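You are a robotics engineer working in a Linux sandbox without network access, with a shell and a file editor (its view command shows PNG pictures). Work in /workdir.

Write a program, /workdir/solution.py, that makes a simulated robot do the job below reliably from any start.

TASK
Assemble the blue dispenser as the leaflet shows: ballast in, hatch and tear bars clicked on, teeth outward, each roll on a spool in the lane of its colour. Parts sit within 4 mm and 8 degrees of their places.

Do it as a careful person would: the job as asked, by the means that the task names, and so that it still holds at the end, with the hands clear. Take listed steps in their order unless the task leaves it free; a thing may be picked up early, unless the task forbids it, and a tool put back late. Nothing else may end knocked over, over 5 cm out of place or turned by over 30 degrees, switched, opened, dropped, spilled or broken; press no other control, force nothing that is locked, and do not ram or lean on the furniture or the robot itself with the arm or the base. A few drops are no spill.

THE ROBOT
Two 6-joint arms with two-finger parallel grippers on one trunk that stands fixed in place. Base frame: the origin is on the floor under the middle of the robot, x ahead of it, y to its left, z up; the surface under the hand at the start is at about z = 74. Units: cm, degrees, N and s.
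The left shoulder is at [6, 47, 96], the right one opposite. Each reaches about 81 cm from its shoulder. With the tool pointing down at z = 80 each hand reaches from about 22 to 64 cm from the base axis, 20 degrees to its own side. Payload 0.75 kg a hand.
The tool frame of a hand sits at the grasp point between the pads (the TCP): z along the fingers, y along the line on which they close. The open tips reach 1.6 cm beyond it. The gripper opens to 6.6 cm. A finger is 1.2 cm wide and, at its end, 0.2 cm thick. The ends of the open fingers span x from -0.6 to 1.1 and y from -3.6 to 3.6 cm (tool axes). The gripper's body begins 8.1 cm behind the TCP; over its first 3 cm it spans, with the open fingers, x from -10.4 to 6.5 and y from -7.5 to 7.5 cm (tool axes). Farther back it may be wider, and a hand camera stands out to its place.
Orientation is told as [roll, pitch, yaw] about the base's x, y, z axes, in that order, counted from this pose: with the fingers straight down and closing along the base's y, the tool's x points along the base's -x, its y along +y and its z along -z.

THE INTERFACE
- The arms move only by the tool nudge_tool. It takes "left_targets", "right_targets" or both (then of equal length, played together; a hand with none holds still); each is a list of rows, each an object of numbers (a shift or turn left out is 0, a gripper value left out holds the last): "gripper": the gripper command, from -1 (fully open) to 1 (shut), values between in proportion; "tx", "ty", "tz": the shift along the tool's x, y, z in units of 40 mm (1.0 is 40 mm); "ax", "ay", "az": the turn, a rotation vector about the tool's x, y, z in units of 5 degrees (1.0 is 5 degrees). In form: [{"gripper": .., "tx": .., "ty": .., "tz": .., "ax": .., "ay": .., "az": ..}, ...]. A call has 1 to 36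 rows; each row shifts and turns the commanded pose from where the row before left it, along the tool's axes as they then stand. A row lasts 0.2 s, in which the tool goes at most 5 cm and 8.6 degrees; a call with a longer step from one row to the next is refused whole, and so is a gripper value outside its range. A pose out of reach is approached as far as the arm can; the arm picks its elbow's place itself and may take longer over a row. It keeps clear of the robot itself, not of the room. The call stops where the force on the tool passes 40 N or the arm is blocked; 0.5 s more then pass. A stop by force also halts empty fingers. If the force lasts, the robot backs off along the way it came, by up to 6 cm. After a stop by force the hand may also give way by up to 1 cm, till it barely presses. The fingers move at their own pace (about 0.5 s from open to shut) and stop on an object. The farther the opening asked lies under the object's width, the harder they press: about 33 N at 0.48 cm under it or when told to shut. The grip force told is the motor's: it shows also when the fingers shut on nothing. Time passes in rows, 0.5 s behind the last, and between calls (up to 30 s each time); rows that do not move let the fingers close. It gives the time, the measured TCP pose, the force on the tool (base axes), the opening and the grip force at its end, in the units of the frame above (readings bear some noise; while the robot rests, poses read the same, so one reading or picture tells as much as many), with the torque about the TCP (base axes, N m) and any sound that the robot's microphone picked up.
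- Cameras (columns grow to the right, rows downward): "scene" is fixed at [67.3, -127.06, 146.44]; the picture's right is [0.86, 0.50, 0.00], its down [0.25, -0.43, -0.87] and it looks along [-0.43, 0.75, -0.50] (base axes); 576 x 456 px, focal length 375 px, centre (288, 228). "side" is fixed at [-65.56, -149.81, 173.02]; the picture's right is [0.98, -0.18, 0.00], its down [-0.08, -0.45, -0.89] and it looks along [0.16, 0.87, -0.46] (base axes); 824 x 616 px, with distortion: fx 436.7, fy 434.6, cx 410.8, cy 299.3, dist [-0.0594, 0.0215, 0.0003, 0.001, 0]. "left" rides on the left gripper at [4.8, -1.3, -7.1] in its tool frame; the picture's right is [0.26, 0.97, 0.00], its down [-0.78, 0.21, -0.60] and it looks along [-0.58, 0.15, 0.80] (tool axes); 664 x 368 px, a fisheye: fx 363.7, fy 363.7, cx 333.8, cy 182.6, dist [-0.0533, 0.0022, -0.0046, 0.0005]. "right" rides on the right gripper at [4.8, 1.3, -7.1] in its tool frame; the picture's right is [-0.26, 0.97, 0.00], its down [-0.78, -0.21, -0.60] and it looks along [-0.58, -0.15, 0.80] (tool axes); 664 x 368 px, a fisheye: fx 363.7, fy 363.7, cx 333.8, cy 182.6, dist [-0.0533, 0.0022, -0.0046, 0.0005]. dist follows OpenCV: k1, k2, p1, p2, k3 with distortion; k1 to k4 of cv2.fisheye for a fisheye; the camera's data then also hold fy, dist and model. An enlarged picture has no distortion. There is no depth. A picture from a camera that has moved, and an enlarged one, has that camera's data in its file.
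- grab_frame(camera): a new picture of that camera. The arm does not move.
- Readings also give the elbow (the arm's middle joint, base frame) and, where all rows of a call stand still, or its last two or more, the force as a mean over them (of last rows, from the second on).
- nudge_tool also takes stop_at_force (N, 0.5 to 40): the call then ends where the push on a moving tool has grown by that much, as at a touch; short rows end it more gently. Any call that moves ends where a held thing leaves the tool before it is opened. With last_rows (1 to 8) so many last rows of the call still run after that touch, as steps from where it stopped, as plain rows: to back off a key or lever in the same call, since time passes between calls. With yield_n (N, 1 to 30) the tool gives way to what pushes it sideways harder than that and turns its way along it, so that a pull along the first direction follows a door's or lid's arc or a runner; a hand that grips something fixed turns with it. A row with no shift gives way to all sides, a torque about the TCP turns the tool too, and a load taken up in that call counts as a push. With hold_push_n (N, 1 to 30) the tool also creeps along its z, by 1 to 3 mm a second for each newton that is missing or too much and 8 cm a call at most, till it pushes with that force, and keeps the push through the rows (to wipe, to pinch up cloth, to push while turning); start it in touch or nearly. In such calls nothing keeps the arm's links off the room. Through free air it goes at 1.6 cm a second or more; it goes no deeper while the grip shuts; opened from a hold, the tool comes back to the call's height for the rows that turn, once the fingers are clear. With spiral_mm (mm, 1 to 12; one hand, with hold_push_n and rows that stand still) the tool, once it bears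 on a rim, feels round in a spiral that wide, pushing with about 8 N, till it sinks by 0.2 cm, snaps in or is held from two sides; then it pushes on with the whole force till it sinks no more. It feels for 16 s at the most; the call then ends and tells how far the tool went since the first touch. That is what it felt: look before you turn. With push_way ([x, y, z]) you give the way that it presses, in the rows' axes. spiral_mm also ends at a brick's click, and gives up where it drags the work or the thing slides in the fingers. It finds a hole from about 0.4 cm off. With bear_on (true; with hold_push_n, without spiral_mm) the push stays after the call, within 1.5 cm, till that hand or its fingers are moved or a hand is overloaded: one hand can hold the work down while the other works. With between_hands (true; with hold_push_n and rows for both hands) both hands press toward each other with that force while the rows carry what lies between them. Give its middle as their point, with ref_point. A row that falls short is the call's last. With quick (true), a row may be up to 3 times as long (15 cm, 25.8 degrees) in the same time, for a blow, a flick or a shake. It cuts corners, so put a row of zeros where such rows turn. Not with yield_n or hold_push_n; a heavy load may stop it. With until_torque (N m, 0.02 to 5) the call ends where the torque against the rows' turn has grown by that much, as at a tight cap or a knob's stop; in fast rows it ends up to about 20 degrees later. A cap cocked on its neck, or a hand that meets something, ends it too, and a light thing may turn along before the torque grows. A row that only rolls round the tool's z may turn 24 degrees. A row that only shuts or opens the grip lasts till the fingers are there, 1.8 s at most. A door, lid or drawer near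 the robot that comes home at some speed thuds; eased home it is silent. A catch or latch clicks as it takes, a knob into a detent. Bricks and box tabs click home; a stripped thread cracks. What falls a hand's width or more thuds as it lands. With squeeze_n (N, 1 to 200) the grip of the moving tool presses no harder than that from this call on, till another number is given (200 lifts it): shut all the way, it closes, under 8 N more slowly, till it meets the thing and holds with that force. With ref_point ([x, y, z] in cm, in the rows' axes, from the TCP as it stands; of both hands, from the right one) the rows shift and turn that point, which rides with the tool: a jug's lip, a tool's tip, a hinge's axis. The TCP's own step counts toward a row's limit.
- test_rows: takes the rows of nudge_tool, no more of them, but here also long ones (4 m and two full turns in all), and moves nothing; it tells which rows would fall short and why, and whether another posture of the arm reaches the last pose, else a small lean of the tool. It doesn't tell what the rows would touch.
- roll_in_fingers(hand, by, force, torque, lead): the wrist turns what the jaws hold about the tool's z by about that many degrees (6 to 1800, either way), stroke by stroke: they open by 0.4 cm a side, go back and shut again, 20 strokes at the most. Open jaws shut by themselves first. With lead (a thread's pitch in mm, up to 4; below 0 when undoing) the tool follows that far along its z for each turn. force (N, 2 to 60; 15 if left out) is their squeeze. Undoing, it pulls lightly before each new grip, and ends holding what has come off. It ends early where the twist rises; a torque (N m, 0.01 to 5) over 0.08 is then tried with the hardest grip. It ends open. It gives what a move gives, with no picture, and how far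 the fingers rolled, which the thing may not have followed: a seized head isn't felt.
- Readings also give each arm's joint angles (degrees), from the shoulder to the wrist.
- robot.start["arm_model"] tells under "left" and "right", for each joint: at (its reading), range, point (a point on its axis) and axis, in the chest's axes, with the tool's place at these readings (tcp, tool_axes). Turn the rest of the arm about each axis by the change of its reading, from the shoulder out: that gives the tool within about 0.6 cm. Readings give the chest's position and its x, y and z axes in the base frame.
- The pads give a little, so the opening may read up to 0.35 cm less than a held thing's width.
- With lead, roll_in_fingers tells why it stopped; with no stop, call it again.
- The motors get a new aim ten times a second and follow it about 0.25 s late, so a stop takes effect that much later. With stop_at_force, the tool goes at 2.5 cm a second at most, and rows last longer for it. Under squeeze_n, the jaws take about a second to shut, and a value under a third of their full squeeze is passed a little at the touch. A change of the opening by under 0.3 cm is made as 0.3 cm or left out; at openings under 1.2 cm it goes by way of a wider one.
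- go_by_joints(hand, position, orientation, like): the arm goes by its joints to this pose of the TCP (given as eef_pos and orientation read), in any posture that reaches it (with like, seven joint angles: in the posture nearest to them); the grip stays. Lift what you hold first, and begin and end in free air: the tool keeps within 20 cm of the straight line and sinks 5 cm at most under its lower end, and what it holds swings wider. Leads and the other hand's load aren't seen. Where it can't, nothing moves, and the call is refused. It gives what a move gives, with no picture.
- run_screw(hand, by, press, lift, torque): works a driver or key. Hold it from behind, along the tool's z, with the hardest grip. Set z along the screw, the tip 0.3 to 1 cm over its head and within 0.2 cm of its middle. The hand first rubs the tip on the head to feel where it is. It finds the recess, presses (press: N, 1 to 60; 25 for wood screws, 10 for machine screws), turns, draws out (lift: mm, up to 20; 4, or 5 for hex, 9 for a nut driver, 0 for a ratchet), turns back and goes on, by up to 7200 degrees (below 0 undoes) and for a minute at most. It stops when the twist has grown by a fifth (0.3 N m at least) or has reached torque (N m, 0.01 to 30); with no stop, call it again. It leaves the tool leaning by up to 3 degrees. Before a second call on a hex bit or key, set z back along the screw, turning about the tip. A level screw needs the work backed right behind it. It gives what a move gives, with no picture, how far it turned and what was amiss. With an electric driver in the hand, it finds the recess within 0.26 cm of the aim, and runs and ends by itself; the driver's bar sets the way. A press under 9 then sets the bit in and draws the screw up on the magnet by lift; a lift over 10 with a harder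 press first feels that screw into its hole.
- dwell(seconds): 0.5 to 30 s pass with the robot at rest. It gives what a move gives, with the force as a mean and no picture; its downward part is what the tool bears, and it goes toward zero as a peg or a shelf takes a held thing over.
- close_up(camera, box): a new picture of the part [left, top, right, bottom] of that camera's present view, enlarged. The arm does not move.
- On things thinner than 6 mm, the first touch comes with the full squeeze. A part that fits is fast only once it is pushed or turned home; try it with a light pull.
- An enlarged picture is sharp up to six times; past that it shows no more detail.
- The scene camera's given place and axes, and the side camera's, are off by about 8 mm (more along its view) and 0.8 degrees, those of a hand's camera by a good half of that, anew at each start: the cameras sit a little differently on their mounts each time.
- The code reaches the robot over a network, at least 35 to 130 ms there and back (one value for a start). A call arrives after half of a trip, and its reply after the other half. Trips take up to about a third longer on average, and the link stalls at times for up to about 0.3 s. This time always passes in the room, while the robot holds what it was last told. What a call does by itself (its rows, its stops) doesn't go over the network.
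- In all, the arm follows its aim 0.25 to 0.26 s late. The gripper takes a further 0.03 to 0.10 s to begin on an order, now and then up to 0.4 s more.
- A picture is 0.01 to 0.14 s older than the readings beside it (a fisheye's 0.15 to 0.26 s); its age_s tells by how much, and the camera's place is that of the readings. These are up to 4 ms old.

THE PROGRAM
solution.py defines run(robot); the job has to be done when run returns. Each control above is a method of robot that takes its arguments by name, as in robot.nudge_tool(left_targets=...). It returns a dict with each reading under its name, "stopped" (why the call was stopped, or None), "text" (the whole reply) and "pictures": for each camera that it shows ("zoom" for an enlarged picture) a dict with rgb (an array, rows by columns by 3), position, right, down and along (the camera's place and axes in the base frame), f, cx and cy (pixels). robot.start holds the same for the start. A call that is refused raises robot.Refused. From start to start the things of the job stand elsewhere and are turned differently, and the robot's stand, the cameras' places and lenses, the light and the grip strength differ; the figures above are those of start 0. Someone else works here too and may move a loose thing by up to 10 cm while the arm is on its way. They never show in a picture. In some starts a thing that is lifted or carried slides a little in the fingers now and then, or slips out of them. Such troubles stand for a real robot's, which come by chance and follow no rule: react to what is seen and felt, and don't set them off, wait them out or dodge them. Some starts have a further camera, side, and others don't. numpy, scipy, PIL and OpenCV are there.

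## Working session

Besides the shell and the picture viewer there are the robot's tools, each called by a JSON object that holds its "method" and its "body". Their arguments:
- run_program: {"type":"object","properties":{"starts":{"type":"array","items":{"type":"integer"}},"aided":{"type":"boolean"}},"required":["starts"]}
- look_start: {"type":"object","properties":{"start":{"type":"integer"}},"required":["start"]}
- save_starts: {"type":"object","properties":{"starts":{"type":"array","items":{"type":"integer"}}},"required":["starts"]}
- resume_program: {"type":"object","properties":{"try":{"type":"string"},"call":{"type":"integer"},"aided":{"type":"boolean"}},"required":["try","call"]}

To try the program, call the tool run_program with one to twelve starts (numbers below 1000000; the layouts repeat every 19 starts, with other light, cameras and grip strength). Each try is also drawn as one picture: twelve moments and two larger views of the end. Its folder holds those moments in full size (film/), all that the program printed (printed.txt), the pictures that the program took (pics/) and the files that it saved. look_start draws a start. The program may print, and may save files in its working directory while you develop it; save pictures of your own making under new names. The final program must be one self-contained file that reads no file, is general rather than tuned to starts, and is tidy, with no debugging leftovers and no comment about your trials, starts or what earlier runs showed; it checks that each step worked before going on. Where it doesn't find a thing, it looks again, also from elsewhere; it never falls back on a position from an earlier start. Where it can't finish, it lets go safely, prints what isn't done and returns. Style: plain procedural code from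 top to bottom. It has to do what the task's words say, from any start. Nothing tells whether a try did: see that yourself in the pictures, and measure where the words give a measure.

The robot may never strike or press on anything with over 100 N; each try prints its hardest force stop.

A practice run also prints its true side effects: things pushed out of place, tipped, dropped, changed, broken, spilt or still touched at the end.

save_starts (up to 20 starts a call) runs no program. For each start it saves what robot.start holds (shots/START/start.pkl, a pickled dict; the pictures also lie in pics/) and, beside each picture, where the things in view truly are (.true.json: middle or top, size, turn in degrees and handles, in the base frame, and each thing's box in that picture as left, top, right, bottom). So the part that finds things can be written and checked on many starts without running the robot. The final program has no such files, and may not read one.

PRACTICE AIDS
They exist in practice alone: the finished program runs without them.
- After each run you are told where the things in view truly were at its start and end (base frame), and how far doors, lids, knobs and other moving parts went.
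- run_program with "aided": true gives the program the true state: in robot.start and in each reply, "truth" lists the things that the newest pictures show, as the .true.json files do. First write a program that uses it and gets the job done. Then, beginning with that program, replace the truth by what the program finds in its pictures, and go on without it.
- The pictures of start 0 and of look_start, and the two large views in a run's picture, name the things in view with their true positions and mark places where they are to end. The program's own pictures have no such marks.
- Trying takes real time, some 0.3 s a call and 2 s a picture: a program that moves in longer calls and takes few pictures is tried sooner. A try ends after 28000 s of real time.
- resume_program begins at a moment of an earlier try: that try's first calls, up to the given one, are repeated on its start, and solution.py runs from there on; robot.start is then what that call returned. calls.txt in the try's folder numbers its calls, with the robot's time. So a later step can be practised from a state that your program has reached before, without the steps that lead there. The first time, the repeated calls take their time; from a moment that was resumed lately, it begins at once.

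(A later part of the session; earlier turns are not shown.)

```bash
cd /workdir && ls && cat build.sh && wc -l src/*.py *.py && cat src/a_core.py
```

```text
an1.py
an2.py
an3.py
an3.txt
an4.py
ba1.py
ba2.py
body1.py
body_fit.pkl
build.sh
cal_obs.pkl
dev.py
exp.py
fing1.py
fing2.py
grid.py
kin0.py
lay.py
ld.py
lib0.py
lib1.py
mont.py
pics
runs
shots
solution.py
src
start0
v
vis1.py
x1.py
x2.py
#!/bin/bash
# build.sh files... : sources + dev harness + experiment
cd /workdir; cat src/[a-z]_*.py "$@" > solution.py; python3 -c "import ast;ast.parse(open('solution.py').read())"
   243 src/a_core.py
   235 src/b_edges.py
    75 src/c_calib.py
   125 src/d_room.py
    21 an1.py
    24 an2.py
    13 an3.py
    31 an4.py
    37 ba1.py
    34 ba2.py
    19 body1.py
    29 dev.py
    40 exp.py
    55 fing1.py
    32 fing2.py
    11 grid.py
    18 kin0.py
    13 lay.py
    16 ld.py
    32 lib0.py
   100 lib1.py
    24 mont.py
   760 solution.py
   129 vis1.py
    20 x1.py
    13 x2.py
  2149 total
"""Assembles the three-lane tape dispenser with two arms and their hand cameras. Units: cm, degrees, N."""
import itertools

import cv2
import numpy as np
from scipy import ndimage
from scipy.optimize import least_squares
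from scipy.spatial import ConvexHull, cKDTree
from scipy.spatial.transform import Rotation

TABLE = 74.0
HANDS = ("right", "left")
OTHER = {"right": "left", "left": "right"}
DOWN = np.diag([-1.0, 1.0, -1.0])   # tool axes with the fingers straight down
OPEN = 6.6
TIP = np.array([0.33, 0.0, 1.5])    # middle between the fingertips, in the tool frame

STATE = {}                          # the robot, its last reply, the things found
ARM = {}                            # for each hand: calibration, joints, command, load


class Trouble(Exception):
    """A step that did not work."""


# ---------------------------------------------------------------- poses

inv = np.linalg.inv
norm = np.linalg.norm


def pose(place=(0, 0, 0), axes=np.eye(3)):
    T = np.eye(4)
    T[:3, :3] = axes
    T[:3, 3] = place
    return T


def turn(axis, degrees):
    c, s = np.cos(np.radians(degrees)), np.sin(np.radians(degrees))
    if axis == "x":
        return np.array([[1, 0, 0], [0, c, -s], [0, s, c]])
    if axis == "y":
        return np.array([[c, 0, s], [0, 1, 0], [-s, 0, c]])
    return np.array([[c, -s, 0], [s, c, 0], [0, 0, 1]])


def apply(T, points):
    return np.asarray(points, float) @ T[:3, :3].T + T[:3, 3]


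def from_six(six):
    return pose(six[:3], Rotation.from_rotvec(np.radians(six[3:6])).as_matrix())


def to_six(T):
    return np.r_[T[:3, 3], Rotation.from_matrix(T[:3, :3]).as_rotvec(degrees=True)]


def lifted(T, height):
    return pose((0, 0, height)) @ T


def heading(vector):
    return np.degrees(np.arctan2(vector[1], vector[0]))


def flat(x, y, yaw, z=TABLE):
    return pose((x, y, z), turn("z", yaw))


def gap(A, B):
    """Distance and angle between two poses."""
    six = to_six(inv(A) @ B)
    return norm(six[:3]), norm(six[3:])


def straight(A, B, step=1.0):
    six = to_six(inv(A) @ B)
    count = max(1, int(np.ceil(max(norm(six[:3]) / step, norm(six[3:]) / (2 * step)))))
    return [A @ from_six(six * i / count) for i in range(1, count + 1)]


# ---------------------------------------------------------------- the arms' kinematics

SHOULDER = {"left": np.array([6.0, 47.0, 96.0]), "right": np.array([6.0, -47.0, 96.0])}
AXES = "zyyzyz"
LINKS = np.array([[0, 0, 0], [5.955, 0, 30], [0, 0, 30], [0, 0, 0], [0, 0, 19.97], [0, 0, 0]])
LINK_MASS = np.array([0, 0.79, 0.32, 0.41, 0.115, 0.55])
LINK_MIDDLE = np.array([[0, 0, 0], [2, 0, 20], [0, 0, 10.5], [0, 0, -5], [0, 0, 4.7], [-1, 0, -8]])
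JOINT_MIN = np.array([-100, -60, 24, -150, 12, -168])
JOINT_MAX = np.array([100, 66, 165, 150, 121, 168])


def forward(hand, q):
    """Tool pose, the joints' places and axes, and the gravity torque on each joint."""
    R, p = np.eye(3), SHOULDER[hand]
    axes, places, middles = [], [], []
    for axis, angle, link, middle in zip(AXES, q, LINKS, LINK_MIDDLE):
        axes.append(R[:, "xyz".index(axis)])
        places.append(p)
        R = R @ turn(axis, angle)
        middles.append(p + R @ middle)
        p = p + R @ link
    axes, places = np.array(axes), np.array(places)
    mass = np.cumsum(LINK_MASS[::-1])[::-1, None]
    lever = np.cumsum((np.array(middles) * LINK_MASS[:, None])[::-1], axis=0)[::-1] - places * mass
    return pose(p, R), places, axes, 0.0981 * (axes[:, 1] * lever[:, 0] - axes[:, 0] * lever[:, 1])


def backward(hand, T):
    """Joint angles for a tool pose, or None beyond the arm's length."""
    wrist = T[:3, 3] - LINKS[4, 2] * T[:3, 2] - SHOULDER[hand]
    out, upper, fore = np.hypot(wrist[0], wrist[1]), norm(LINKS[1]), LINKS[2, 2]
    cosine = (wrist @ wrist - upper ** 2 - fore ** 2) / (2 * upper * fore)
    if abs(cosine) > 1:
        return None
    bend, crank = np.arccos(cosine), np.arctan2(LINKS[1, 0], LINKS[1, 2])
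    lean = np.arctan2(out, wrist[2]) - np.arctan2(fore * np.sin(bend), upper + fore * cosine) - crank
    q = [heading(wrist), np.degrees(lean), np.degrees(bend + crank)]
    M = (turn("z", q[0]) @ turn("y", q[1] + q[2])).T @ T[:3, :3]
    return np.r_[q, heading(M[:2, 2]), np.degrees(np.arccos(np.clip(M[2, 2], -1, 1))), heading((-M[2, 0], M[2, 1]))]


def true_pose(hand, q, calibration=None):
    """Where the fingers are at these joint readings."""
    offset, flex, flange = ARM[hand]["calibration"] if calibration is None else calibration
    return forward(hand, q + offset + flex * forward(hand, q)[3])[0] @ from_six(flange)


def joints_for(hand, T):
    """The joint readings that bring the fingers to T, or None where the arm can't."""
    offset, flex, flange = ARM[hand]["calibration"]
    q = backward(hand, T @ inv(from_six(flange)))
    if q is None:
        return None
    q = q - offset - flex * forward(hand, q - offset)[3]
    return q if np.all(q > JOINT_MIN) and np.all(q < JOINT_MAX) else None


def tool(hand):
    return true_pose(hand, ARM[hand]["q"])


def read_pose(reply, hand):
    axes = Rotation.from_euler("xyz", reply[hand + "_orientation"], degrees=True).as_matrix() @ DOWN
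    return pose(reply[hand + "_eef_pos"], axes)


def take_readings(reply):
    STATE["reply"] = reply
    for hand in HANDS:
        q = backward(hand, read_pose(reply, hand))
        if q is not None:
            ARM[hand]["q"] = q
        ARM[hand]["opening"] = reply[hand + "_opening"]


# ---------------------------------------------------------------- motion against the joints' friction

SLACK = np.array([0.33, 2.4, 0.75, 0.5, 0.8, 0.5])        # dead band of each joint
SAG = np.array([0.0, -0.6, 0.28, 0.0, -0.2, -0.05])       # middle of that band


def send(hand, commands, opening=None, **options):
    """Plays commanded joint angles as rows of nudge_tool; returns why it stopped, or None."""
    arm = ARM[hand]
    rows, T = [], forward(hand, arm["command"])[0]
    for command in commands:
        for target in straight(T, forward(hand, command)[0], 4.2):
            six = to_six(inv(T) @ target) / [4, 4, 4, 5, 5, 5]
            rows.append(dict(zip(("tx", "ty", "tz", "ax", "ay", "az"), six.tolist())))
            T = target
    if opening is not None:
        rows[0]["gripper"] = float(np.clip(1 - opening / 3.3, -1, 1))
    arm["command"] = commands[-1]
    for first in range(0, len(rows), 35):
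        reply = STATE["robot"].nudge_tool(**{hand + "_targets": rows[first:first + 35] + [{}]}, **options)
        take_readings(reply)
        if reply["stopped"]:
            forget_command(hand)
            return reply["stopped"]
    return None


def forget_command(hand):
    """After a stop or a push the command lies somewhere in the dead band."""
    ARM[hand]["command"] = ARM[hand]["q"] + SAG
    ARM[hand]["side"] = np.zeros(6)


def follow(hand, path, opening=None, dead=0.03, **options):
    """Moves through joint readings, crossing each joint's dead band where it turns back."""
    arm = ARM[hand]
    reached, lag, side = arm["q"].copy(), arm["command"] - arm["q"], arm["side"].copy()
    commands = []
    for q in path:
        moves = np.abs(q - reached) > dead
        new_side = np.where(moves, np.sign(q - reached), side)
        lag = lag + (new_side - side) * arm["slack"] / 2
        reached, side = np.where(moves, q, reached), new_side
        commands.append(reached + lag)
    arm["side"] = side
    return send(hand, commands, opening, **options)


def settle(hand, T, within=0.06, tries=6):
    """Corrects the pose until the fingertips are that near; returns what is left."""
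    arm = ARM[hand]
    goal = joints_for(hand, T)
    if goal is None:
        raise Trouble("a pose is out of reach")
    for attempt in range(tries + 1):
        distance, angle = gap(tool(hand), T)
        left = max(distance, angle / 6)
        if left < within or attempt == tries:
            return left
        before, lag, side = arm["q"].copy(), arm["command"] - arm["q"], arm["side"].copy()
        if follow(hand, [goal], dead=within * np.array([0.4, 0.4, 0.6, 1.0, 1.0, 2.0])):
            return left
        crossed = (side * arm["side"] < 0) & ((arm["q"] - before) * arm["side"] > 0.06)
        felt = np.clip(np.abs(arm["command"] - arm["q"] - lag), 0.4 * SLACK, 1.6 * SLACK)
        arm["slack"] = np.where(crossed, 0.3 * arm["slack"] + 0.7 * felt, arm["slack"])


def slide(hand, T, opening=None, step=1.0, **options):
    """Moves the fingers along a straight line."""
    path = [joints_for(hand, P) for P in straight(tool(hand), T, step)]
    if any(q is None for q in path):
        raise Trouble("a straight move is out of reach")
    return follow(hand, path, opening, **options)


def joint_line(hand, a, b, step=3.0):
    distance, angle = gap(forward(hand, a)[0], forward(hand, b)[0])
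    count = 1 + int(max(distance / step, angle / (2 * step), np.abs(b - a).max() / (2 * step)))
    return [a + (b - a) * i / count for i in range(1, count + 1)]


def grip(hand, opening, **options):
    send(hand, [ARM[hand]["command"]] * 4, opening, **options)
    return ARM[hand]["opening"]
```

```bash
cd /workdir && cat src/b_edges.py src/c_calib.py
```

```text
# ---------------------------------------------------------------- shapes, as convex solids with edges

def box(x0, x1, y0, y1, z0, z1):
    return [(x, y, z) for x in (x0, x1) for y in (y0, y1) for z in (z0, z1)]


def slab(x0, x1, outline):
    return [(x, y, z) for x in (x0, x1) for y, z in outline]


def loop(points):
    return [(points[i - 1], points[i]) for i in range(len(points))]


def circle(radius, z, count=48):
    return [(radius * np.cos(a), radius * np.sin(a), z) for a in np.arange(count) * 2 * np.pi / count]


def faces(solid):
    planes = ConvexHull(np.array(solid, float)).equations
    return planes[np.unique(planes.round(4), axis=0, return_index=True)[1]]


def shape(solids, lines=(), rounded=(), step=0.2):
    """Points along the edges of solids and along drawn lines; rounded solids only hide what is behind."""
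    planes = [faces(solid) for solid in solids]
    edges = [(a, b, True) for a, b in lines]
    for solid, own in zip(solids, planes):
        touching = np.abs(np.array(solid) @ own[:, :3].T + own[:, 3]) < 1e-3
        for i, j in itertools.combinations(range(len(solid)), 2):
            shared = own[touching[i] & touching[j], :3]
            if len(shared) == 2 and shared[0] @ shared[1] < 0.85:
                edges.append((solid[i], solid[j], False))
    points, ways, drawn = [], [], []
    for a, b, is_line in edges:
        a, b = np.array(a, float), np.array(b, float)
        count = max(1, int(norm(b - a) / step))
        points += [a + (b - a) * (k + 0.5) / count for k in range(count)]
        ways += [(b - a) / norm(b - a)] * count
        drawn += [is_line] * count
    points, ways = np.array(points), np.array(ways)
    u = np.cross(ways, [0.31, 0.57, 0.76])
    u /= norm(u, axis=1, keepdims=True)
    filled = np.zeros(len(points))
    for a in np.arange(24) * np.pi / 12 if solids else ():
        probe = points + 0.02 * (np.cos(a) * u + np.sin(a) * np.cross(ways, u))
        filled += np.any([(probe @ own[:, :3].T + own[:, 3]).max(1) < 0 for own in planes], axis=0)
    real = np.array(drawn) | ((np.abs(filled - 12) > 1.5) & (filled < 22))
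    return {"points": points[real], "ways": ways[real], "planes": planes + [faces(solid) for solid in rounded]}


def thinned(model, keep):
    return dict(model, points=model["points"][keep], ways=model["ways"][keep])


def hidden(planes, points, eye):
    result = np.zeros(len(points), bool)
    rays = eye - points
    for own in planes:
        outside, rate = points @ own[:, :3].T + own[:, 3] + 0.03, rays @ own[:, :3].T
        along = -outside / np.where(np.abs(rate) < 1e-9, 1e-9, rate)
        result |= np.where(rate < 0, along, 0).max(1).clip(0) < np.where(rate >= 0, along, 1).min(1).clip(None, 1)
    return result


def fingers(opening, length, margin=0.0):
    """The two wedge-shaped fingers in the tool frame."""
    return [[(TIP[0] + x, side * (opening / 2 + y), TIP[2] - back + (0 if back else margin))
             for back in (0, length)
             for x in (0.5 + 0.192 * back + margin, -0.5 - 0.363 * back - margin)
             for y in (-0.01 + 0.101 * back - margin, 0.175 + 0.443 * back + margin)] for side in (-1, 1)]


def body_shape():
    half, end, deck, floor, wall, notch = 8.9, 10.75, 3.79, 1.02, 1.75, 2.45
    solids = [box(-half, half, -end, end, 0, floor), box(-half, half, -end, -6.88, floor, deck),
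              box(-half, half, -3.84, -2.37, floor, deck), box(-half, -5.03, -6.88, -3.84, floor, deck),
              box(5.03, half, -6.88, -3.84, floor, deck)]
    front = [(-2.37, floor), (-2.37, 4.55), (-0.7, 6.71), (1.13, 8.55), (2.67, 9.13)]
    back = [(4.85, 9.13), (6.38, 8.88), (8.94, 7.36), (end, 4.02), (end, floor)]
    lines = []
    for x in LANES:
        solids.append(slab(x - 1.79, x + 1.79, [(-end, deck), (-10.46, 6.99), (-8.58, 6.99), (-7.99, deck)]))
        solids.append(box(x - 1.07, x + 1.07, -9.8, -9.25, 6.99, 7.55))
        for a, b in ((x - wall, x - notch), (x + wall, x + notch)):
            solids.append(slab(a, b, front + [(3.3, 8.1), (3.3, floor)]))
            solids.append(slab(a, b, back + [(4.23, floor), (4.23, 8.1)]))
            solids.append(box(a, b, 3.3, 4.23, floor, 6.52))
        lines += loop([(x - 1.51, -3.19, deck), (x + 1.51, -3.19, deck), (x + 1.51, -2.45, deck), (x - 1.51, -2.45, deck)])
        lines += loop([(x - 1.63, -end, 0.95), (x + 1.63, -end, 0.95), (x + 1.63, -end, 2.8), (x - 1.63, -end, 2.8)])
    borders = [-half] + [x + side * notch for x in LANES for side in (-1, 1)] + [half]
    solids += [slab(a, b, front + back) for a, b in zip(borders[::2], borders[1::2])]
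    return shape(solids, lines)


LANES = (-5.61, 0.0, 5.61)
MODELS = {"body": body_shape()}


# ---------------------------------------------------------------- pictures, and fitting shapes to them

def project(picture, points):
    """Pixels of points given in the camera's axes."""
    x, y, z = np.atleast_2d(points).T
    if picture.get("model") == "fisheye":
        radius = np.hypot(x, y) + 1e-9
        angle, k = np.arctan2(radius, z), picture["dist"]
        scale = angle * (1 + k[0] * angle ** 2 + k[1] * angle ** 4 + k[2] * angle ** 6 + k[3] * angle ** 8) / radius
    else:
        scale = 1 / np.maximum(z, 1e-3)
    return np.c_[picture["cx"] + picture["f"] * scale * x, picture["cy"] + picture.get("fy", picture["f"]) * scale * y]


def prepared(hand, picture):
    """Adds what the fits need: the camera's true pose, a smoothed copy, and what stands before the lens."""
    arm = ARM[hand]
    return dict(picture, hand=hand, q=arm["q"], camera=tool(hand) @ arm["mount"], maps={},
                smooth=cv2.GaussianBlur(np.sqrt(picture["rgb"].astype(np.float32) + 10), (0, 0), 0.8),
                screens=[(arm["mount"], [faces(solid) for solid in fingers(arm["opening"], 8.0, 0.06)])])


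def wide_view(hand):
    return prepared(hand, STATE["robot"].grab_frame(camera=hand)["pictures"][hand])


def close_view(hand, points, margin=15):
    """An enlarged picture that takes in these points of the room."""
    lens = STATE["robot"].start["pictures"][hand]
    height, width = lens["rgb"].shape[:2]
    pixels = project(lens, apply(inv(tool(hand) @ ARM[hand]["mount"]), np.atleast_2d(points)))
    low, high = pixels.min(0).clip(0, (width, height)), pixels.max(0).clip(0, (width, height))
    half = int(np.clip((high - low).max() / 2 + margin, 40, height / 2))
    u, v = ((low + high) / 2).clip(half, (width - half, height - half)).astype(int).tolist()
    reply = STATE["robot"].close_up(camera=hand, box=[u - half, v - half, u + half, v + half])
    return prepared(hand, reply["pictures"]["zoom"])


def in_sight(picture, points):
    """Which points (camera axes) lie in the picture with nothing before them."""
    height, width = picture["rgb"].shape[:2]
    pixels = project(picture, points)
    seen = (points[:, 2] > 1) & np.all((pixels > 3) & (pixels < (width - 4, height - 4)), axis=1)
    for frame, planes in picture["screens"]:
        seen[seen] = ~hidden(planes, apply(frame, points[seen]), frame[:3, 3])
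    return seen


def visible(model, picture, T):
    seen = in_sight(picture, apply(T, model["points"]))
    seen[seen] = ~hidden(model["planes"], model["points"][seen], inv(T)[:3, 3])
    return thinned(model, seen)


def edge_pixels(model, picture, T):
    pixels = project(picture, apply(T, model["points"]))
    along = project(picture, apply(T, model["points"] + 0.01 * model["ways"])) - pixels
    return pixels, along / (norm(along, axis=1, keepdims=True) + 1e-9)


def nearest_edges(model, picture, T, reach):
    """For each model point the image edge beside it: its pixel, its normal and its strength."""
    pixels, along = edge_pixels(model, picture, T)
    normal, steps = np.c_[-along[:, 1], along[:, 0]], np.arange(-reach - 2, reach + 3)
    profile = 0
    for shift in range(-2, 3):
        at = ((pixels + shift * along)[:, None] + steps[None, :, None] * normal[:, None]).astype(np.float32)
        profile = profile + cv2.remap(picture["smooth"], at[..., 0], at[..., 1], cv2.INTER_LINEAR,
                                      borderMode=cv2.BORDER_REPLICATE) / 5
    slope = norm(profile[:, 2:] - profile[:, :-2], axis=2)
    before, here, after = slope[:, :-2], slope[:, 1:-1], slope[:, 2:]
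    strength = np.where((here >= before) & (here > after) & (here > 0.15), np.minimum(here / 0.8, 1), 0)
    offset = steps[2:-2] + (0.5 * (before - after) / np.minimum(before - 2 * here + after, -1e-6)).clip(-1, 1)
    best = np.arange(len(pixels)), (strength * np.exp(-0.5 * (steps[2:-2] / (0.6 * reach)) ** 2)).argmax(1)
    return pixels + normal * offset[best][:, None], normal, strength[best]


def fit(model, picture, T, spread, reaches=(12, 9, 7, 5, 4, 3, 3), anchor=None):
    """Draws the pose T (camera axes) onto the picture's edges. It may leave its anchor by about spread
    along and about the model's axes. Returns the share of edge points that match, and the pose."""
    anchor = T if anchor is None else anchor
    six, prior = to_six(inv(anchor) @ T), np.diag(4 / np.square(spread))
    for reach in reaches:
        seen = visible(model, picture, anchor @ from_six(six))
        if len(seen["points"]) < 12:
            return 0.0, T
        found, normal, strength = nearest_edges(seen, picture, anchor @ from_six(six), reach)

        def misses(at):
            return ((found - project(picture, apply(anchor @ from_six(at), seen["points"]))) * normal).sum(1)

        for _ in range(3):
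            miss = misses(six)
            slopes = np.array([(miss - misses(six + 1e-3 * unit)) / 1e-3 for unit in np.eye(6)]).T
            weight = strength / (1 + (miss / (0.25 * reach)) ** 2) ** 2
            six = six + np.linalg.solve(slopes.T @ (slopes * weight[:, None]) + prior,
                                        slopes.T @ (weight * miss) - prior @ six)
    return np.mean(strength * (np.abs(misses(six)) < 0.4 * reaches[-1])), anchor @ from_six(six)


def edge_maps(picture, shrink):
    """How strongly an edge of each of eight directions passes through each pixel of a shrunk picture."""
    if shrink not in picture["maps"]:
        small = cv2.resize(picture["smooth"], None, fx=1 / shrink, fy=1 / shrink, interpolation=cv2.INTER_AREA)
        gx, gy = cv2.Sobel(small, cv2.CV_32F, 1, 0) / 4, cv2.Sobel(small, cv2.CV_32F, 0, 1) / 4
        maps = []
        for angle in np.arange(8, dtype=np.float32) * np.float32(np.pi / 8):
            across = norm(gx * np.cos(angle) + gy * np.sin(angle), axis=2)
            along = norm(gy * np.cos(angle) - gx * np.sin(angle), axis=2)
            edge = np.clip(across - 1.5 * along - 0.1, 0, 0.6) / 0.6
            maps.append(cv2.GaussianBlur(edge, (0, 0), 1.2) - cv2.GaussianBlur(edge, (0, 0), 6))
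        picture["maps"][shrink] = np.array(maps)
    return picture["maps"][shrink]


def search(model, picture, guesses, reach, shrink=3):
    """Shifts each guess across the picture by up to reach pixels; returns them, best match first."""
    reach = max(1, int(reach / shrink))
    maps = np.pad(edge_maps(picture, shrink), ((0, 0), (reach + 1,) * 2, (reach + 1,) * 2))
    sample = thinned(model, np.random.default_rng(0).permutation(len(model["points"]))[:750])
    results = []
    for T in guesses:
        seen = visible(sample, picture, T)
        if len(seen["points"]) < 12:
            continue
        pixels, along = edge_pixels(seen, picture, T)
        bins = np.round(np.arctan2(along[:, 0], -along[:, 1]) % np.pi / (np.pi / 8)).astype(int) % 8
        corners = np.round((pixels + 0.5) / shrink + 0.5).astype(int)
        score = sum(maps[b, v:v + 2 * reach + 1, u:u + 2 * reach + 1] for b, (u, v) in zip(bins, corners))
        dv, du = (np.array(np.unravel_index(score.argmax(), score.shape)) - reach) * shrink
        middle = apply(T, seen["points"]).mean(0)
        shift = np.array([du, dv, 0]) * middle[2] / picture["f"]
        results.append((score.max() / (len(bins) + 20), pose(shift) @ T))
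    return [T for _, T in sorted(results, key=lambda result: -result[0])]


# ---------------------------------------------------------------- the hand cameras and the joints' offsets

FLEX = np.array([0, 0, 0, 0.5, 0.35, 0])     # degrees per N m of gravity torque
FREE = (5, 5, 5, 10, 10, 10)


def wake_up(robot):
    """Reads the start and finds each camera's place on its hand from the fingers in its picture."""
    STATE.clear()
    STATE.update(robot=robot, things=[], sightings=[])
    for hand in HANDS:
        ARM[hand] = dict(calibration=np.array([np.zeros(6), FLEX, np.zeros(6)]), slack=SLACK.copy(), holds=None)
    take_readings(robot.start)
    for hand in HANDS:
        arm, lens = ARM[hand], robot.start["pictures"][hand]
        arm["command"], arm["side"] = arm["q"].copy(), np.zeros(6)
        camera = pose(lens["position"], np.array([lens["right"], lens["down"], lens["along"]]).T)
        arm["mount"] = inv(read_pose(robot.start, hand)) @ camera
        arm["mount"] = from_six(to_six(arm["mount"]))
        find_fingers(hand, lens)


def find_fingers(hand, lens):
    arm = ARM[hand]
    picture = dict(prepared(hand, lens), screens=[])
    model = shape(fingers(arm["opening"], 3.6), step=0.08)
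    model = thinned(model, model["points"][:, 2] > -1.9)
    guesses = [pose((0, 0, depth)) @ inv(arm["mount"]) for depth in np.arange(-1.5, 1.6, 0.3)]
    fits = [fit(model, picture, T, (5, 5, 5, 0.25, 0.25, 0.25)) for T in search(model, picture, guesses, 50, 2)[:3]]
    quality, T = max(fits, key=lambda result: result[0])
    if quality > 0.5:
        arm["mount"] = inv(T)
    return quality


def sight_body(picture, guess, reach=70):
    """The body's pose in the camera's axes, from a guess in the room that may be some degrees off."""
    T = inv(picture["camera"]) @ guess
    middle = apply(T, (0, 0, 4))
    guesses = [pose(middle * (scale - 1), Rotation.from_rotvec(middle / norm(middle) * np.radians(a)).as_matrix()) @ T
               for a in range(-6, 7, 2) for scale in (0.96, 1, 1.04)]
    fits = [fit(MODELS["body"], picture, T, FREE, (14, 10, 10, 7, 7, 5, 5, 3, 3))
            for T in search(MODELS["body"], picture, guesses, reach)[:2]]
    return max(fits, key=lambda result: result[0], default=(0, None))


def calibrate(body):
    """Fits both arms' joint offsets and the body's place to all sightings of the body."""
    prior = np.array([np.zeros(6), FLEX, np.zeros(6)])
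    spread = np.array([[1.5, 0.5, 0.5, 2.5, 2.5, 2.5], [0, 0.02, 0.08, 0.25, 0.2, 0], [0.05, 0.05, 0.08, 0.2, 0.2, 0]])

    def unpack(x):
        return body @ flat(*x[:3], z=0), dict(zip(HANDS, prior + spread * x[3:].reshape(2, 3, 6)))

    def misses(x):
        place, calibration = unpack(x)
        rows = [to_six(inv(true_pose(hand, q, calibration[hand])) @ place @ inv(ARM[hand]["mount"] @ T))
                for hand, q, T in STATE["sightings"]]
        return np.r_[np.ravel(np.array(rows) / [0.04, 0.04, 0.04, 0.12, 0.12, 0.12]), x[3:]]

    result = least_squares(misses, np.zeros(39), max_nfev=4)
    result = least_squares(misses, result.x, loss="cauchy", f_scale=3, max_nfev=6)
    place, calibration = unpack(result.x)
    for hand in HANDS:
        ARM[hand]["calibration"] = calibration[hand]
    return place, np.abs(result.fun[:-36]).reshape(-1, 6).max(1)


def view_pose(hand, point, distance, axes):
    """The tool pose with these axes from which the camera sees a point above the fingertips."""
    mount = ARM[hand]["mount"]
    ray = axes @ mount[:3, :3] @ np.array([0, -0.1, 1])
    return pose(np.asarray(point) - distance * ray / norm(ray) - axes @ mount[:3, 3], axes)
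```

```bash
cd /workdir && cat src/d_room.py dev.py exp.py ld.py x1.py x2.py
```

```text
# ---------------------------------------------------------------- what stands on the table, and ways round it

CELL, CORNER, GRID = 0.5, np.array([0.0, -95.0]), (230, 360)
BULK = {"body": [(8.9, -10.75, -2.3, 3.8), (7.5, -10.75, -8.0, 8.2), (8.9, -2.4, -0.7, 6.8), (8.9, -0.7, 9.0, 9.2),
                 (8.9, 9.0, 10.75, 7.4)],
        "ballast": [(4.9, -1.4, 1.4, 2.1)], "hatch": [(5.4, -1.9, 1.9, 1.8)], "bar": [(1.7, -1.0, 1.0, 1.1)],
        "board": [(3.6, -14.0, 14.0, 1.2)]}
ROUND = {"roll": (5.4, 3.0), "spool": (3.75, 4.4)}


def lattice(x0, x1, y0, y1, z0, z1, step=2.0):
    sides = [np.linspace(a, b, 1 + int(np.ceil((b - a) / step))) for a, b in ((x0, x1), (y0, y1), (z0, z1))]
    return [p for p in itertools.product(*sides) if any(v in (side[0], side[-1]) for v, side in zip(p, sides))]


GRIPPER = np.array(lattice(-3.5, 3.5, -7.5, 7.5, -12, -8) + lattice(3.5, 6.5, -3, 3, -11, -6)
                   + lattice(-10.5, -3.5, -2.5, 2.5, -15, -9) + lattice(-3, 3, -4, 4, -22, -14, 3))


def cells(points):
    return np.clip(np.round((np.asarray(points)[..., :2] - CORNER) / CELL).astype(int), 0, np.array(GRID) - 1)


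def hulls(thing):
    """Corner points of the blocks that a thing fills, in its own frame."""
    if thing["kind"] in ROUND:
        radius, height = ROUND[thing["kind"]]
        return [circle(radius, 0, 16) + circle(radius, height, 16)]
    return [box(-half, half, y0, y1, 0, top) for half, y0, y1, top in BULK[thing["kind"]]]


def heights(margin, without=()):
    """How high the room is filled over each cell of the table, widened by a margin."""
    result = np.full(GRID, TABLE, np.float32)
    result[:int(18.5 / CELL)] = 83.5        # the robot's own platform
    result = np.maximum(result, STATE.get("clutter", TABLE))
    for thing in STATE["things"]:
        if any(thing is other for other in without) or thing.get("hand"):
            continue
        for corners in hulls(thing):
            points = apply(thing["T"], corners)
            mask = cv2.fillConvexPoly(np.zeros(GRID, np.uint8), cv2.convexHull(cells(points)[:, ::-1].astype(np.int32)), 1)
            result = np.where(mask, np.maximum(result, np.float32(points[:, 2].max())), result)
    size = 2 * int(round(margin / CELL)) + 1
    return cv2.dilate(result, cv2.getStructuringElement(cv2.MORPH_ELLIPSE, (size, size)))


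def hand_points(opening, load=None):
    """Points over the gripper, the fingers and a held thing, in the tool frame."""
    points = [GRIPPER] + [np.reshape(fingers(opening, back), (-1, 3)) for back in (1, 2, 3.5, 5)]
    points.append([(x, side * (opening / 2 + y), z) for x in (-3, 2.5) for y in (0.5, 2.6) for z in (-5, -7) for side in (-1, 1)])
    if load is not None:
        points += [apply(load["in_hand"], corners) for corners in hulls(load)]
    return np.vstack(points)


def arm_points(hand, q, points):
    """The hand's points in the room, and those of the forearm's underside."""
    offset = ARM[hand]["calibration"][0]
    T, places = forward(hand, q + offset)[:2]
    forearm = np.linspace(places[2], places[4], 8)
    return np.vstack([apply(T, points), forearm - (0, 0, 4), forearm + (0, 0, 2)])


def headroom(points, ground):
    return (points[:, 2] - ground[tuple(cells(points).T)]).min()


def route(hand, start, goal, opening):
    """Joint readings from start to goal that keep clear of the room and the other arm, or None."""
    own = hand_points(opening, ARM[hand]["holds"])
    other = ARM[OTHER[hand]]
    neighbour = cKDTree(arm_points(OTHER[hand], other["q"], hand_points(other["opening"], other["holds"])))
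    ground = heights(2.0)

    def room(q):
        points = arm_points(hand, q, own)
        return min(headroom(points, ground), neighbour.query(points, distance_upper_bound=9)[0].min() - 2)

    first, last = room(start), room(goal)

    def clear(path):
        for q in path:
            allowed = min(3.5, first - 0.3 + np.abs(q - start).max() / 8, last - 0.3 + np.abs(q - goal).max() / 8)
            if room(q) < allowed:
                return False
        return True

    def raised(q, height):
        T = true_pose(hand, q)
        inward = np.r_[(SHOULDER[hand] - T[:3, 3])[:2], 0]
        options = (joints_for(hand, pose(inward / norm(inward) * pull + (0, 0, height)) @ T) for pull in (0, 2, 5, 9))
        return next((option for option in options if option is not None), q)

    ways = [[]] + [[raised(start, up), raised(goal, over)] for up, over in ((4, 4), (8, 8), (13, 6), (6, 13), (14, 14), (20, 20))]
    for lean, height in itertools.product(((0, 80), (-20, 95), (10, 60)), (6, 12)):
        ways.append([raised(start, height)] + [np.r_[q[0], lean, q[3], 90, q[5]] for q in (start, goal)] + [raised(goal, height)])
    for way in ways:
        stops = [start] + way + [goal]
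        path = [q for a, b in zip(stops, stops[1:]) for q in joint_line(hand, a, b)]
        if clear(path):
            return path
    return None


def travel(hand, T, opening=None):
    """Brings the fingers to T through free air."""
    arm, goal = ARM[hand], joints_for(hand, T)
    if goal is None:
        raise Trouble("a pose is out of reach")
    for _ in range(3):
        path = route(hand, arm["q"], goal, max(arm["opening"], opening or 0))
        if path is None:
            raise Trouble("there is no free way for the %s arm" % hand)
        far = np.abs(path[-1] - path[max(0, len(path) - 4)]) > 1
        if not follow(hand, path + [goal], opening):
            arm["command"] = np.where(far, arm["q"] + SAG + arm["side"] * arm["slack"] / 2, arm["command"])
            return
    raise Trouble("the %s arm is held up on its way" % hand)


def park(hand):
    travel(hand, pose((29, np.sign(SHOULDER[hand][1]) * 42, 98), DOWN))


# ================= development harness
import pickle, time
np.set_printoptions(precision=2, suppress=True, linewidth=200)
LOG = []
class Spy:
    def __init__(s, robot): s.r = robot; s.start = robot.start; s.Refused = robot.Refused; s.n = 0
    def __getattr__(s, name):
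        def call(**kw):
            r = getattr(s.r, name)(**kw); s.n += 1
            if name not in ('grab_frame', 'close_up'):
                LOG.append(dict(kind=name, n=s.n, kw=kw, r={k: v for k, v in r.items() if k != 'pictures'}, arm={h: {k: np.copy(ARM[h][k]) for k in ('command', 'side', 'q')} for h in HANDS}))
                extra = [l for l in r['text'].split('\n') if not l.startswith(('clock', 'left_', 'right_', 'chest', 'left joints', 'right joints'))]
                if extra or r['stopped']: print('   [%d] %s %s' % (s.n, r['stopped'] or '', ' | '.join(extra)[:400]))
            if r.get('truth'): STATE['truth'] = r['truth']
            return r
        return call
_prepared = prepared
def prepared(hand, picture):
    p = _prepared(hand, picture)
    q = {k: v for k, v in p.items() if k not in ('smooth', 'maps', 'rgb')}
    q['png'] = cv2.imencode('.jpg', p['rgb'], [cv2.IMWRITE_JPEG_QUALITY, 98, cv2.IMWRITE_JPEG_SAMPLING_FACTOR, cv2.IMWRITE_JPEG_SAMPLING_FACTOR_444])[1]
    LOG.append(dict(kind='pic', n=STATE['robot'].n, pic=q, tool=tool(hand), tag=STATE.get('tag'), truth=STATE.get('truth'), opening=ARM[hand]['opening'], other=tool(OTHER[hand])))
    return p
def savelog():
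    pickle.dump(LOG, open('log.pkl', 'wb'))
def checkpoint():
    pickle.dump((ARM, {k: v for k, v in STATE.items() if k != 'robot'}), open('cp_%04d.pkl' % STATE['robot'].n, 'wb'))
    print('CHECKPOINT', STATE['robot'].n)
def truth(name):
    return [t for t in STATE['robot'].start['truth'] if name in t['name']]
def tpose(t): return flat(t['centre'][0], t['centre'][1], t['yaw'], t['centre'][2] - t['size'][2] / 2)
def swing(h, T, opening=None):
    q = joints_for(h, T)
    if q is None: raise Trouble('unreach %s %s' % (T[:3, 3], backward(h, T)))
    return follow(h, joint_line(h, ARM[h]['q'], q), opening)
def axes_for(yaw, tilt=0, way=0): return turn('z', way) @ turn('y', -tilt) @ turn('z', -way) @ turn('z', yaw) @ DOWN
def calib_all(B):
    rng = np.random.default_rng(1)
    P = apply(B, (0, 0, 4)); corners = apply(B, box(-9, 9, -11, 11, 0, 8))
    for h in HANDS:
        park(OTHER[h]); c = []
        while len(c) < 7:
            T = view_pose(h, P, rng.uniform(23, 32), axes_for(rng.uniform(-90, 190) * (1 if h == 'right' else -1), rng.uniform(0, 50), rng.uniform(-180, 180)))
            q = joints_for(h, T)
            if q is None: continue
            pts = apply(T, [[0, 0, 2], [-11, 0, -9], [0, 8, -8], [0, -8, -8], [7, 0, -8]])
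            if pts[:, 2].min() < 88 or pts[:, 0].min() < 24 or pts[:, 0].max() > 60 or abs(q[3]) > 100: continue
            c.append((q[5], T))
        for _, T in sorted(c, key=lambda a: a[0]):
            travel(h, T); STATE['tag'] = 'cal'
            pic = close_view(h, corners); ql, Tb = sight_body(pic, B)
            if ql > .5: STATE['sightings'].append((h, pic['q'], Tb))
            else: print('cal miss', ql)
    park('left')
    B, res = calibrate(B); print('cal', res, B[:3, 3], heading(B[:3, 0]))
    for h in HANDS: print(ARM[h]['calibration'].round(2).tolist())
    return B

KINDS = (('body', 'body'), ('weight', 'ballast'), ('hatch', 'hatch'), ('tear', 'bar'), ('board', 'board'), ('roll', 'roll'), ('axle', 'spool'))
def things_from_truth(tr):
    STATE['things'] = []
    for t in tr:
        k = [b for a, b in KINDS if a in t['name']]
        if k: STATE['things'].append(dict(kind=k[0], T=tpose(t), name=t['name']))
    X = np.arange(GRID[0])[:, None] * CELL + np.zeros(GRID); Y = np.arange(GRID[1])[None] * CELL + CORNER[1] + np.zeros(GRID)
    c = np.where(Y < -56, 82, TABLE)
    STATE['clutter'] = np.maximum(c, np.where((X > 70) & (Y > -20), TABLE + (X - 70) * 1.4, TABLE)).astype(np.float32)
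def find(name): return [t for t in STATE['things'] if name in t['name']]
import glob,pickle,sys
for f in sorted(glob.glob('/workdir/src/[a-z]_*.py')): exec(open(f).read())
np.set_printoptions(precision=2,suppress=True,linewidth=220)
from mont import mont
def rundir(n,s=None): return sorted(glob.glob(f'/workdir/runs/{int(n):03d}_start{"*" if s is None else s}'))[0]
def load(n,s=None): return pickle.load(open(rundir(n,s)+'/log.pkl','rb'))
def pic(e):
    p=dict(e['pic']);p['rgb']=cv2.imdecode(p['png'],1);p['maps']={}
    p['smooth']=cv2.GaussianBlur(np.sqrt(p['rgb'].astype(np.float32)+10),(0,0),0.8);return p
def bgr(p,g=0.8): return np.ascontiguousarray((255*(p['rgb'][...,::-1]/255.)**g).astype(np.uint8))
def draw(m,p,T,img=None,col=(0,0,255)):
    a=bgr(p) if img is None else img
    s=visible(m,p,T)
    if len(s['points']):
        for u,v in project(p,apply(T,s['points'])): cv2.circle(a,(int(round(u)),int(round(v))),1,col,-1)
    return a
def run(robot):
    wake_up(Spy(robot)); things_from_truth(robot.start['truth'])
    try:
        B = find('body')[0]['T'] = calib_all(find('body')[0]['T']); checkpoint()
        h = 'right'; travel(h, pose([45, -25, 88], DOWN)); R = STATE['robot']
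        for name, rows, n in (('zero', [{}], 8), ('zero6', [{}] * 6, 6), ('tiny', [{'tx': 1e-4}], 8), ('step', [{'tx': -.05, 'ty': .05, 'tz': .05}], 14), ('step+still', [{'tx': -.05, 'ty': .05, 'tz': .05}, {}, {}], 14)):
            for i in range(n):
                r = R.nudge_tool(right_targets=rows); print(name, r['right_eef_pos'], r['right_orientation'], r['right_contact_force'])
        take_readings(r); forget_command(h)
        for h, names in (('right', ('tear', 'cream')), ('left', ('red', 'axle'))):
            for n in names:
                t = min(find(n), key=lambda t: norm(t['T'][:3, 3] - SHOULDER[h])); P = t['T'][:3, 3] + [0, 0, 1]
                az = heading(P - SHOULDER[h])
                for yaw, tilt, way in ((0, 0, 0), (80, 20, 0), (-80, 20, 0), (0, 30, 0), (60,45,40), (-60, 45, -40), (0,-25,0)):
                    T = view_pose(h, P, 17 if 'tear' in n else 21, axes_for(az + yaw, tilt, az + way))
                    if joints_for(h, T) is None or headroom(apply(T, hand_points(6.6)), heights(1)) < 1.5: continue
                    travel(h, T)
                    STATE['tag'] = (n, t); close_view(h, apply(t['T'], hulls(t)[0]), 10)
            park(h)
    finally: savelog()
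def run(robot):
    wake_up(Spy(robot)); things_from_truth(robot.start['truth'])
    try:
        h = 'right'; a = ARM[h]
        for P, ax in (([45, -25, 88], DOWN), ([48, 0, 90], axes_for(0, 30, 0))):
            T = pose(P, ax); travel(h, T); goal = joints_for(h, T)
            s = np.sign(goal - joints_for(h, lifted(T, 1)))
            for name, back, ramp in (('A', np.array([.8, 3.2, 1.4, 1.2, 1.6, 1.2]), [1, 1, 0]), ('B', np.array([.8, 3.2, 1.4, 1.2, 1.6, 1.2]), [1, 1, .5, .25, 0]), ('C', np.array([.6, 0, 1.0, 1.0, 1.2, 1.0]), [1, 1, 0])):
                c = goal + SAG + s * SLACK / 2 + np.random.default_rng(0).normal(0, .15, 6)
                for i in range(7):
                    send(h, [c - s * back * f for f in ramp]); e = goal - a['q']
                    print(name, 'e', e, 'xyz', tool(h)[:3, 3] - T[:3, 3]); c = c + e * (1 if i < 1 else .7)
    finally: savelog()
```

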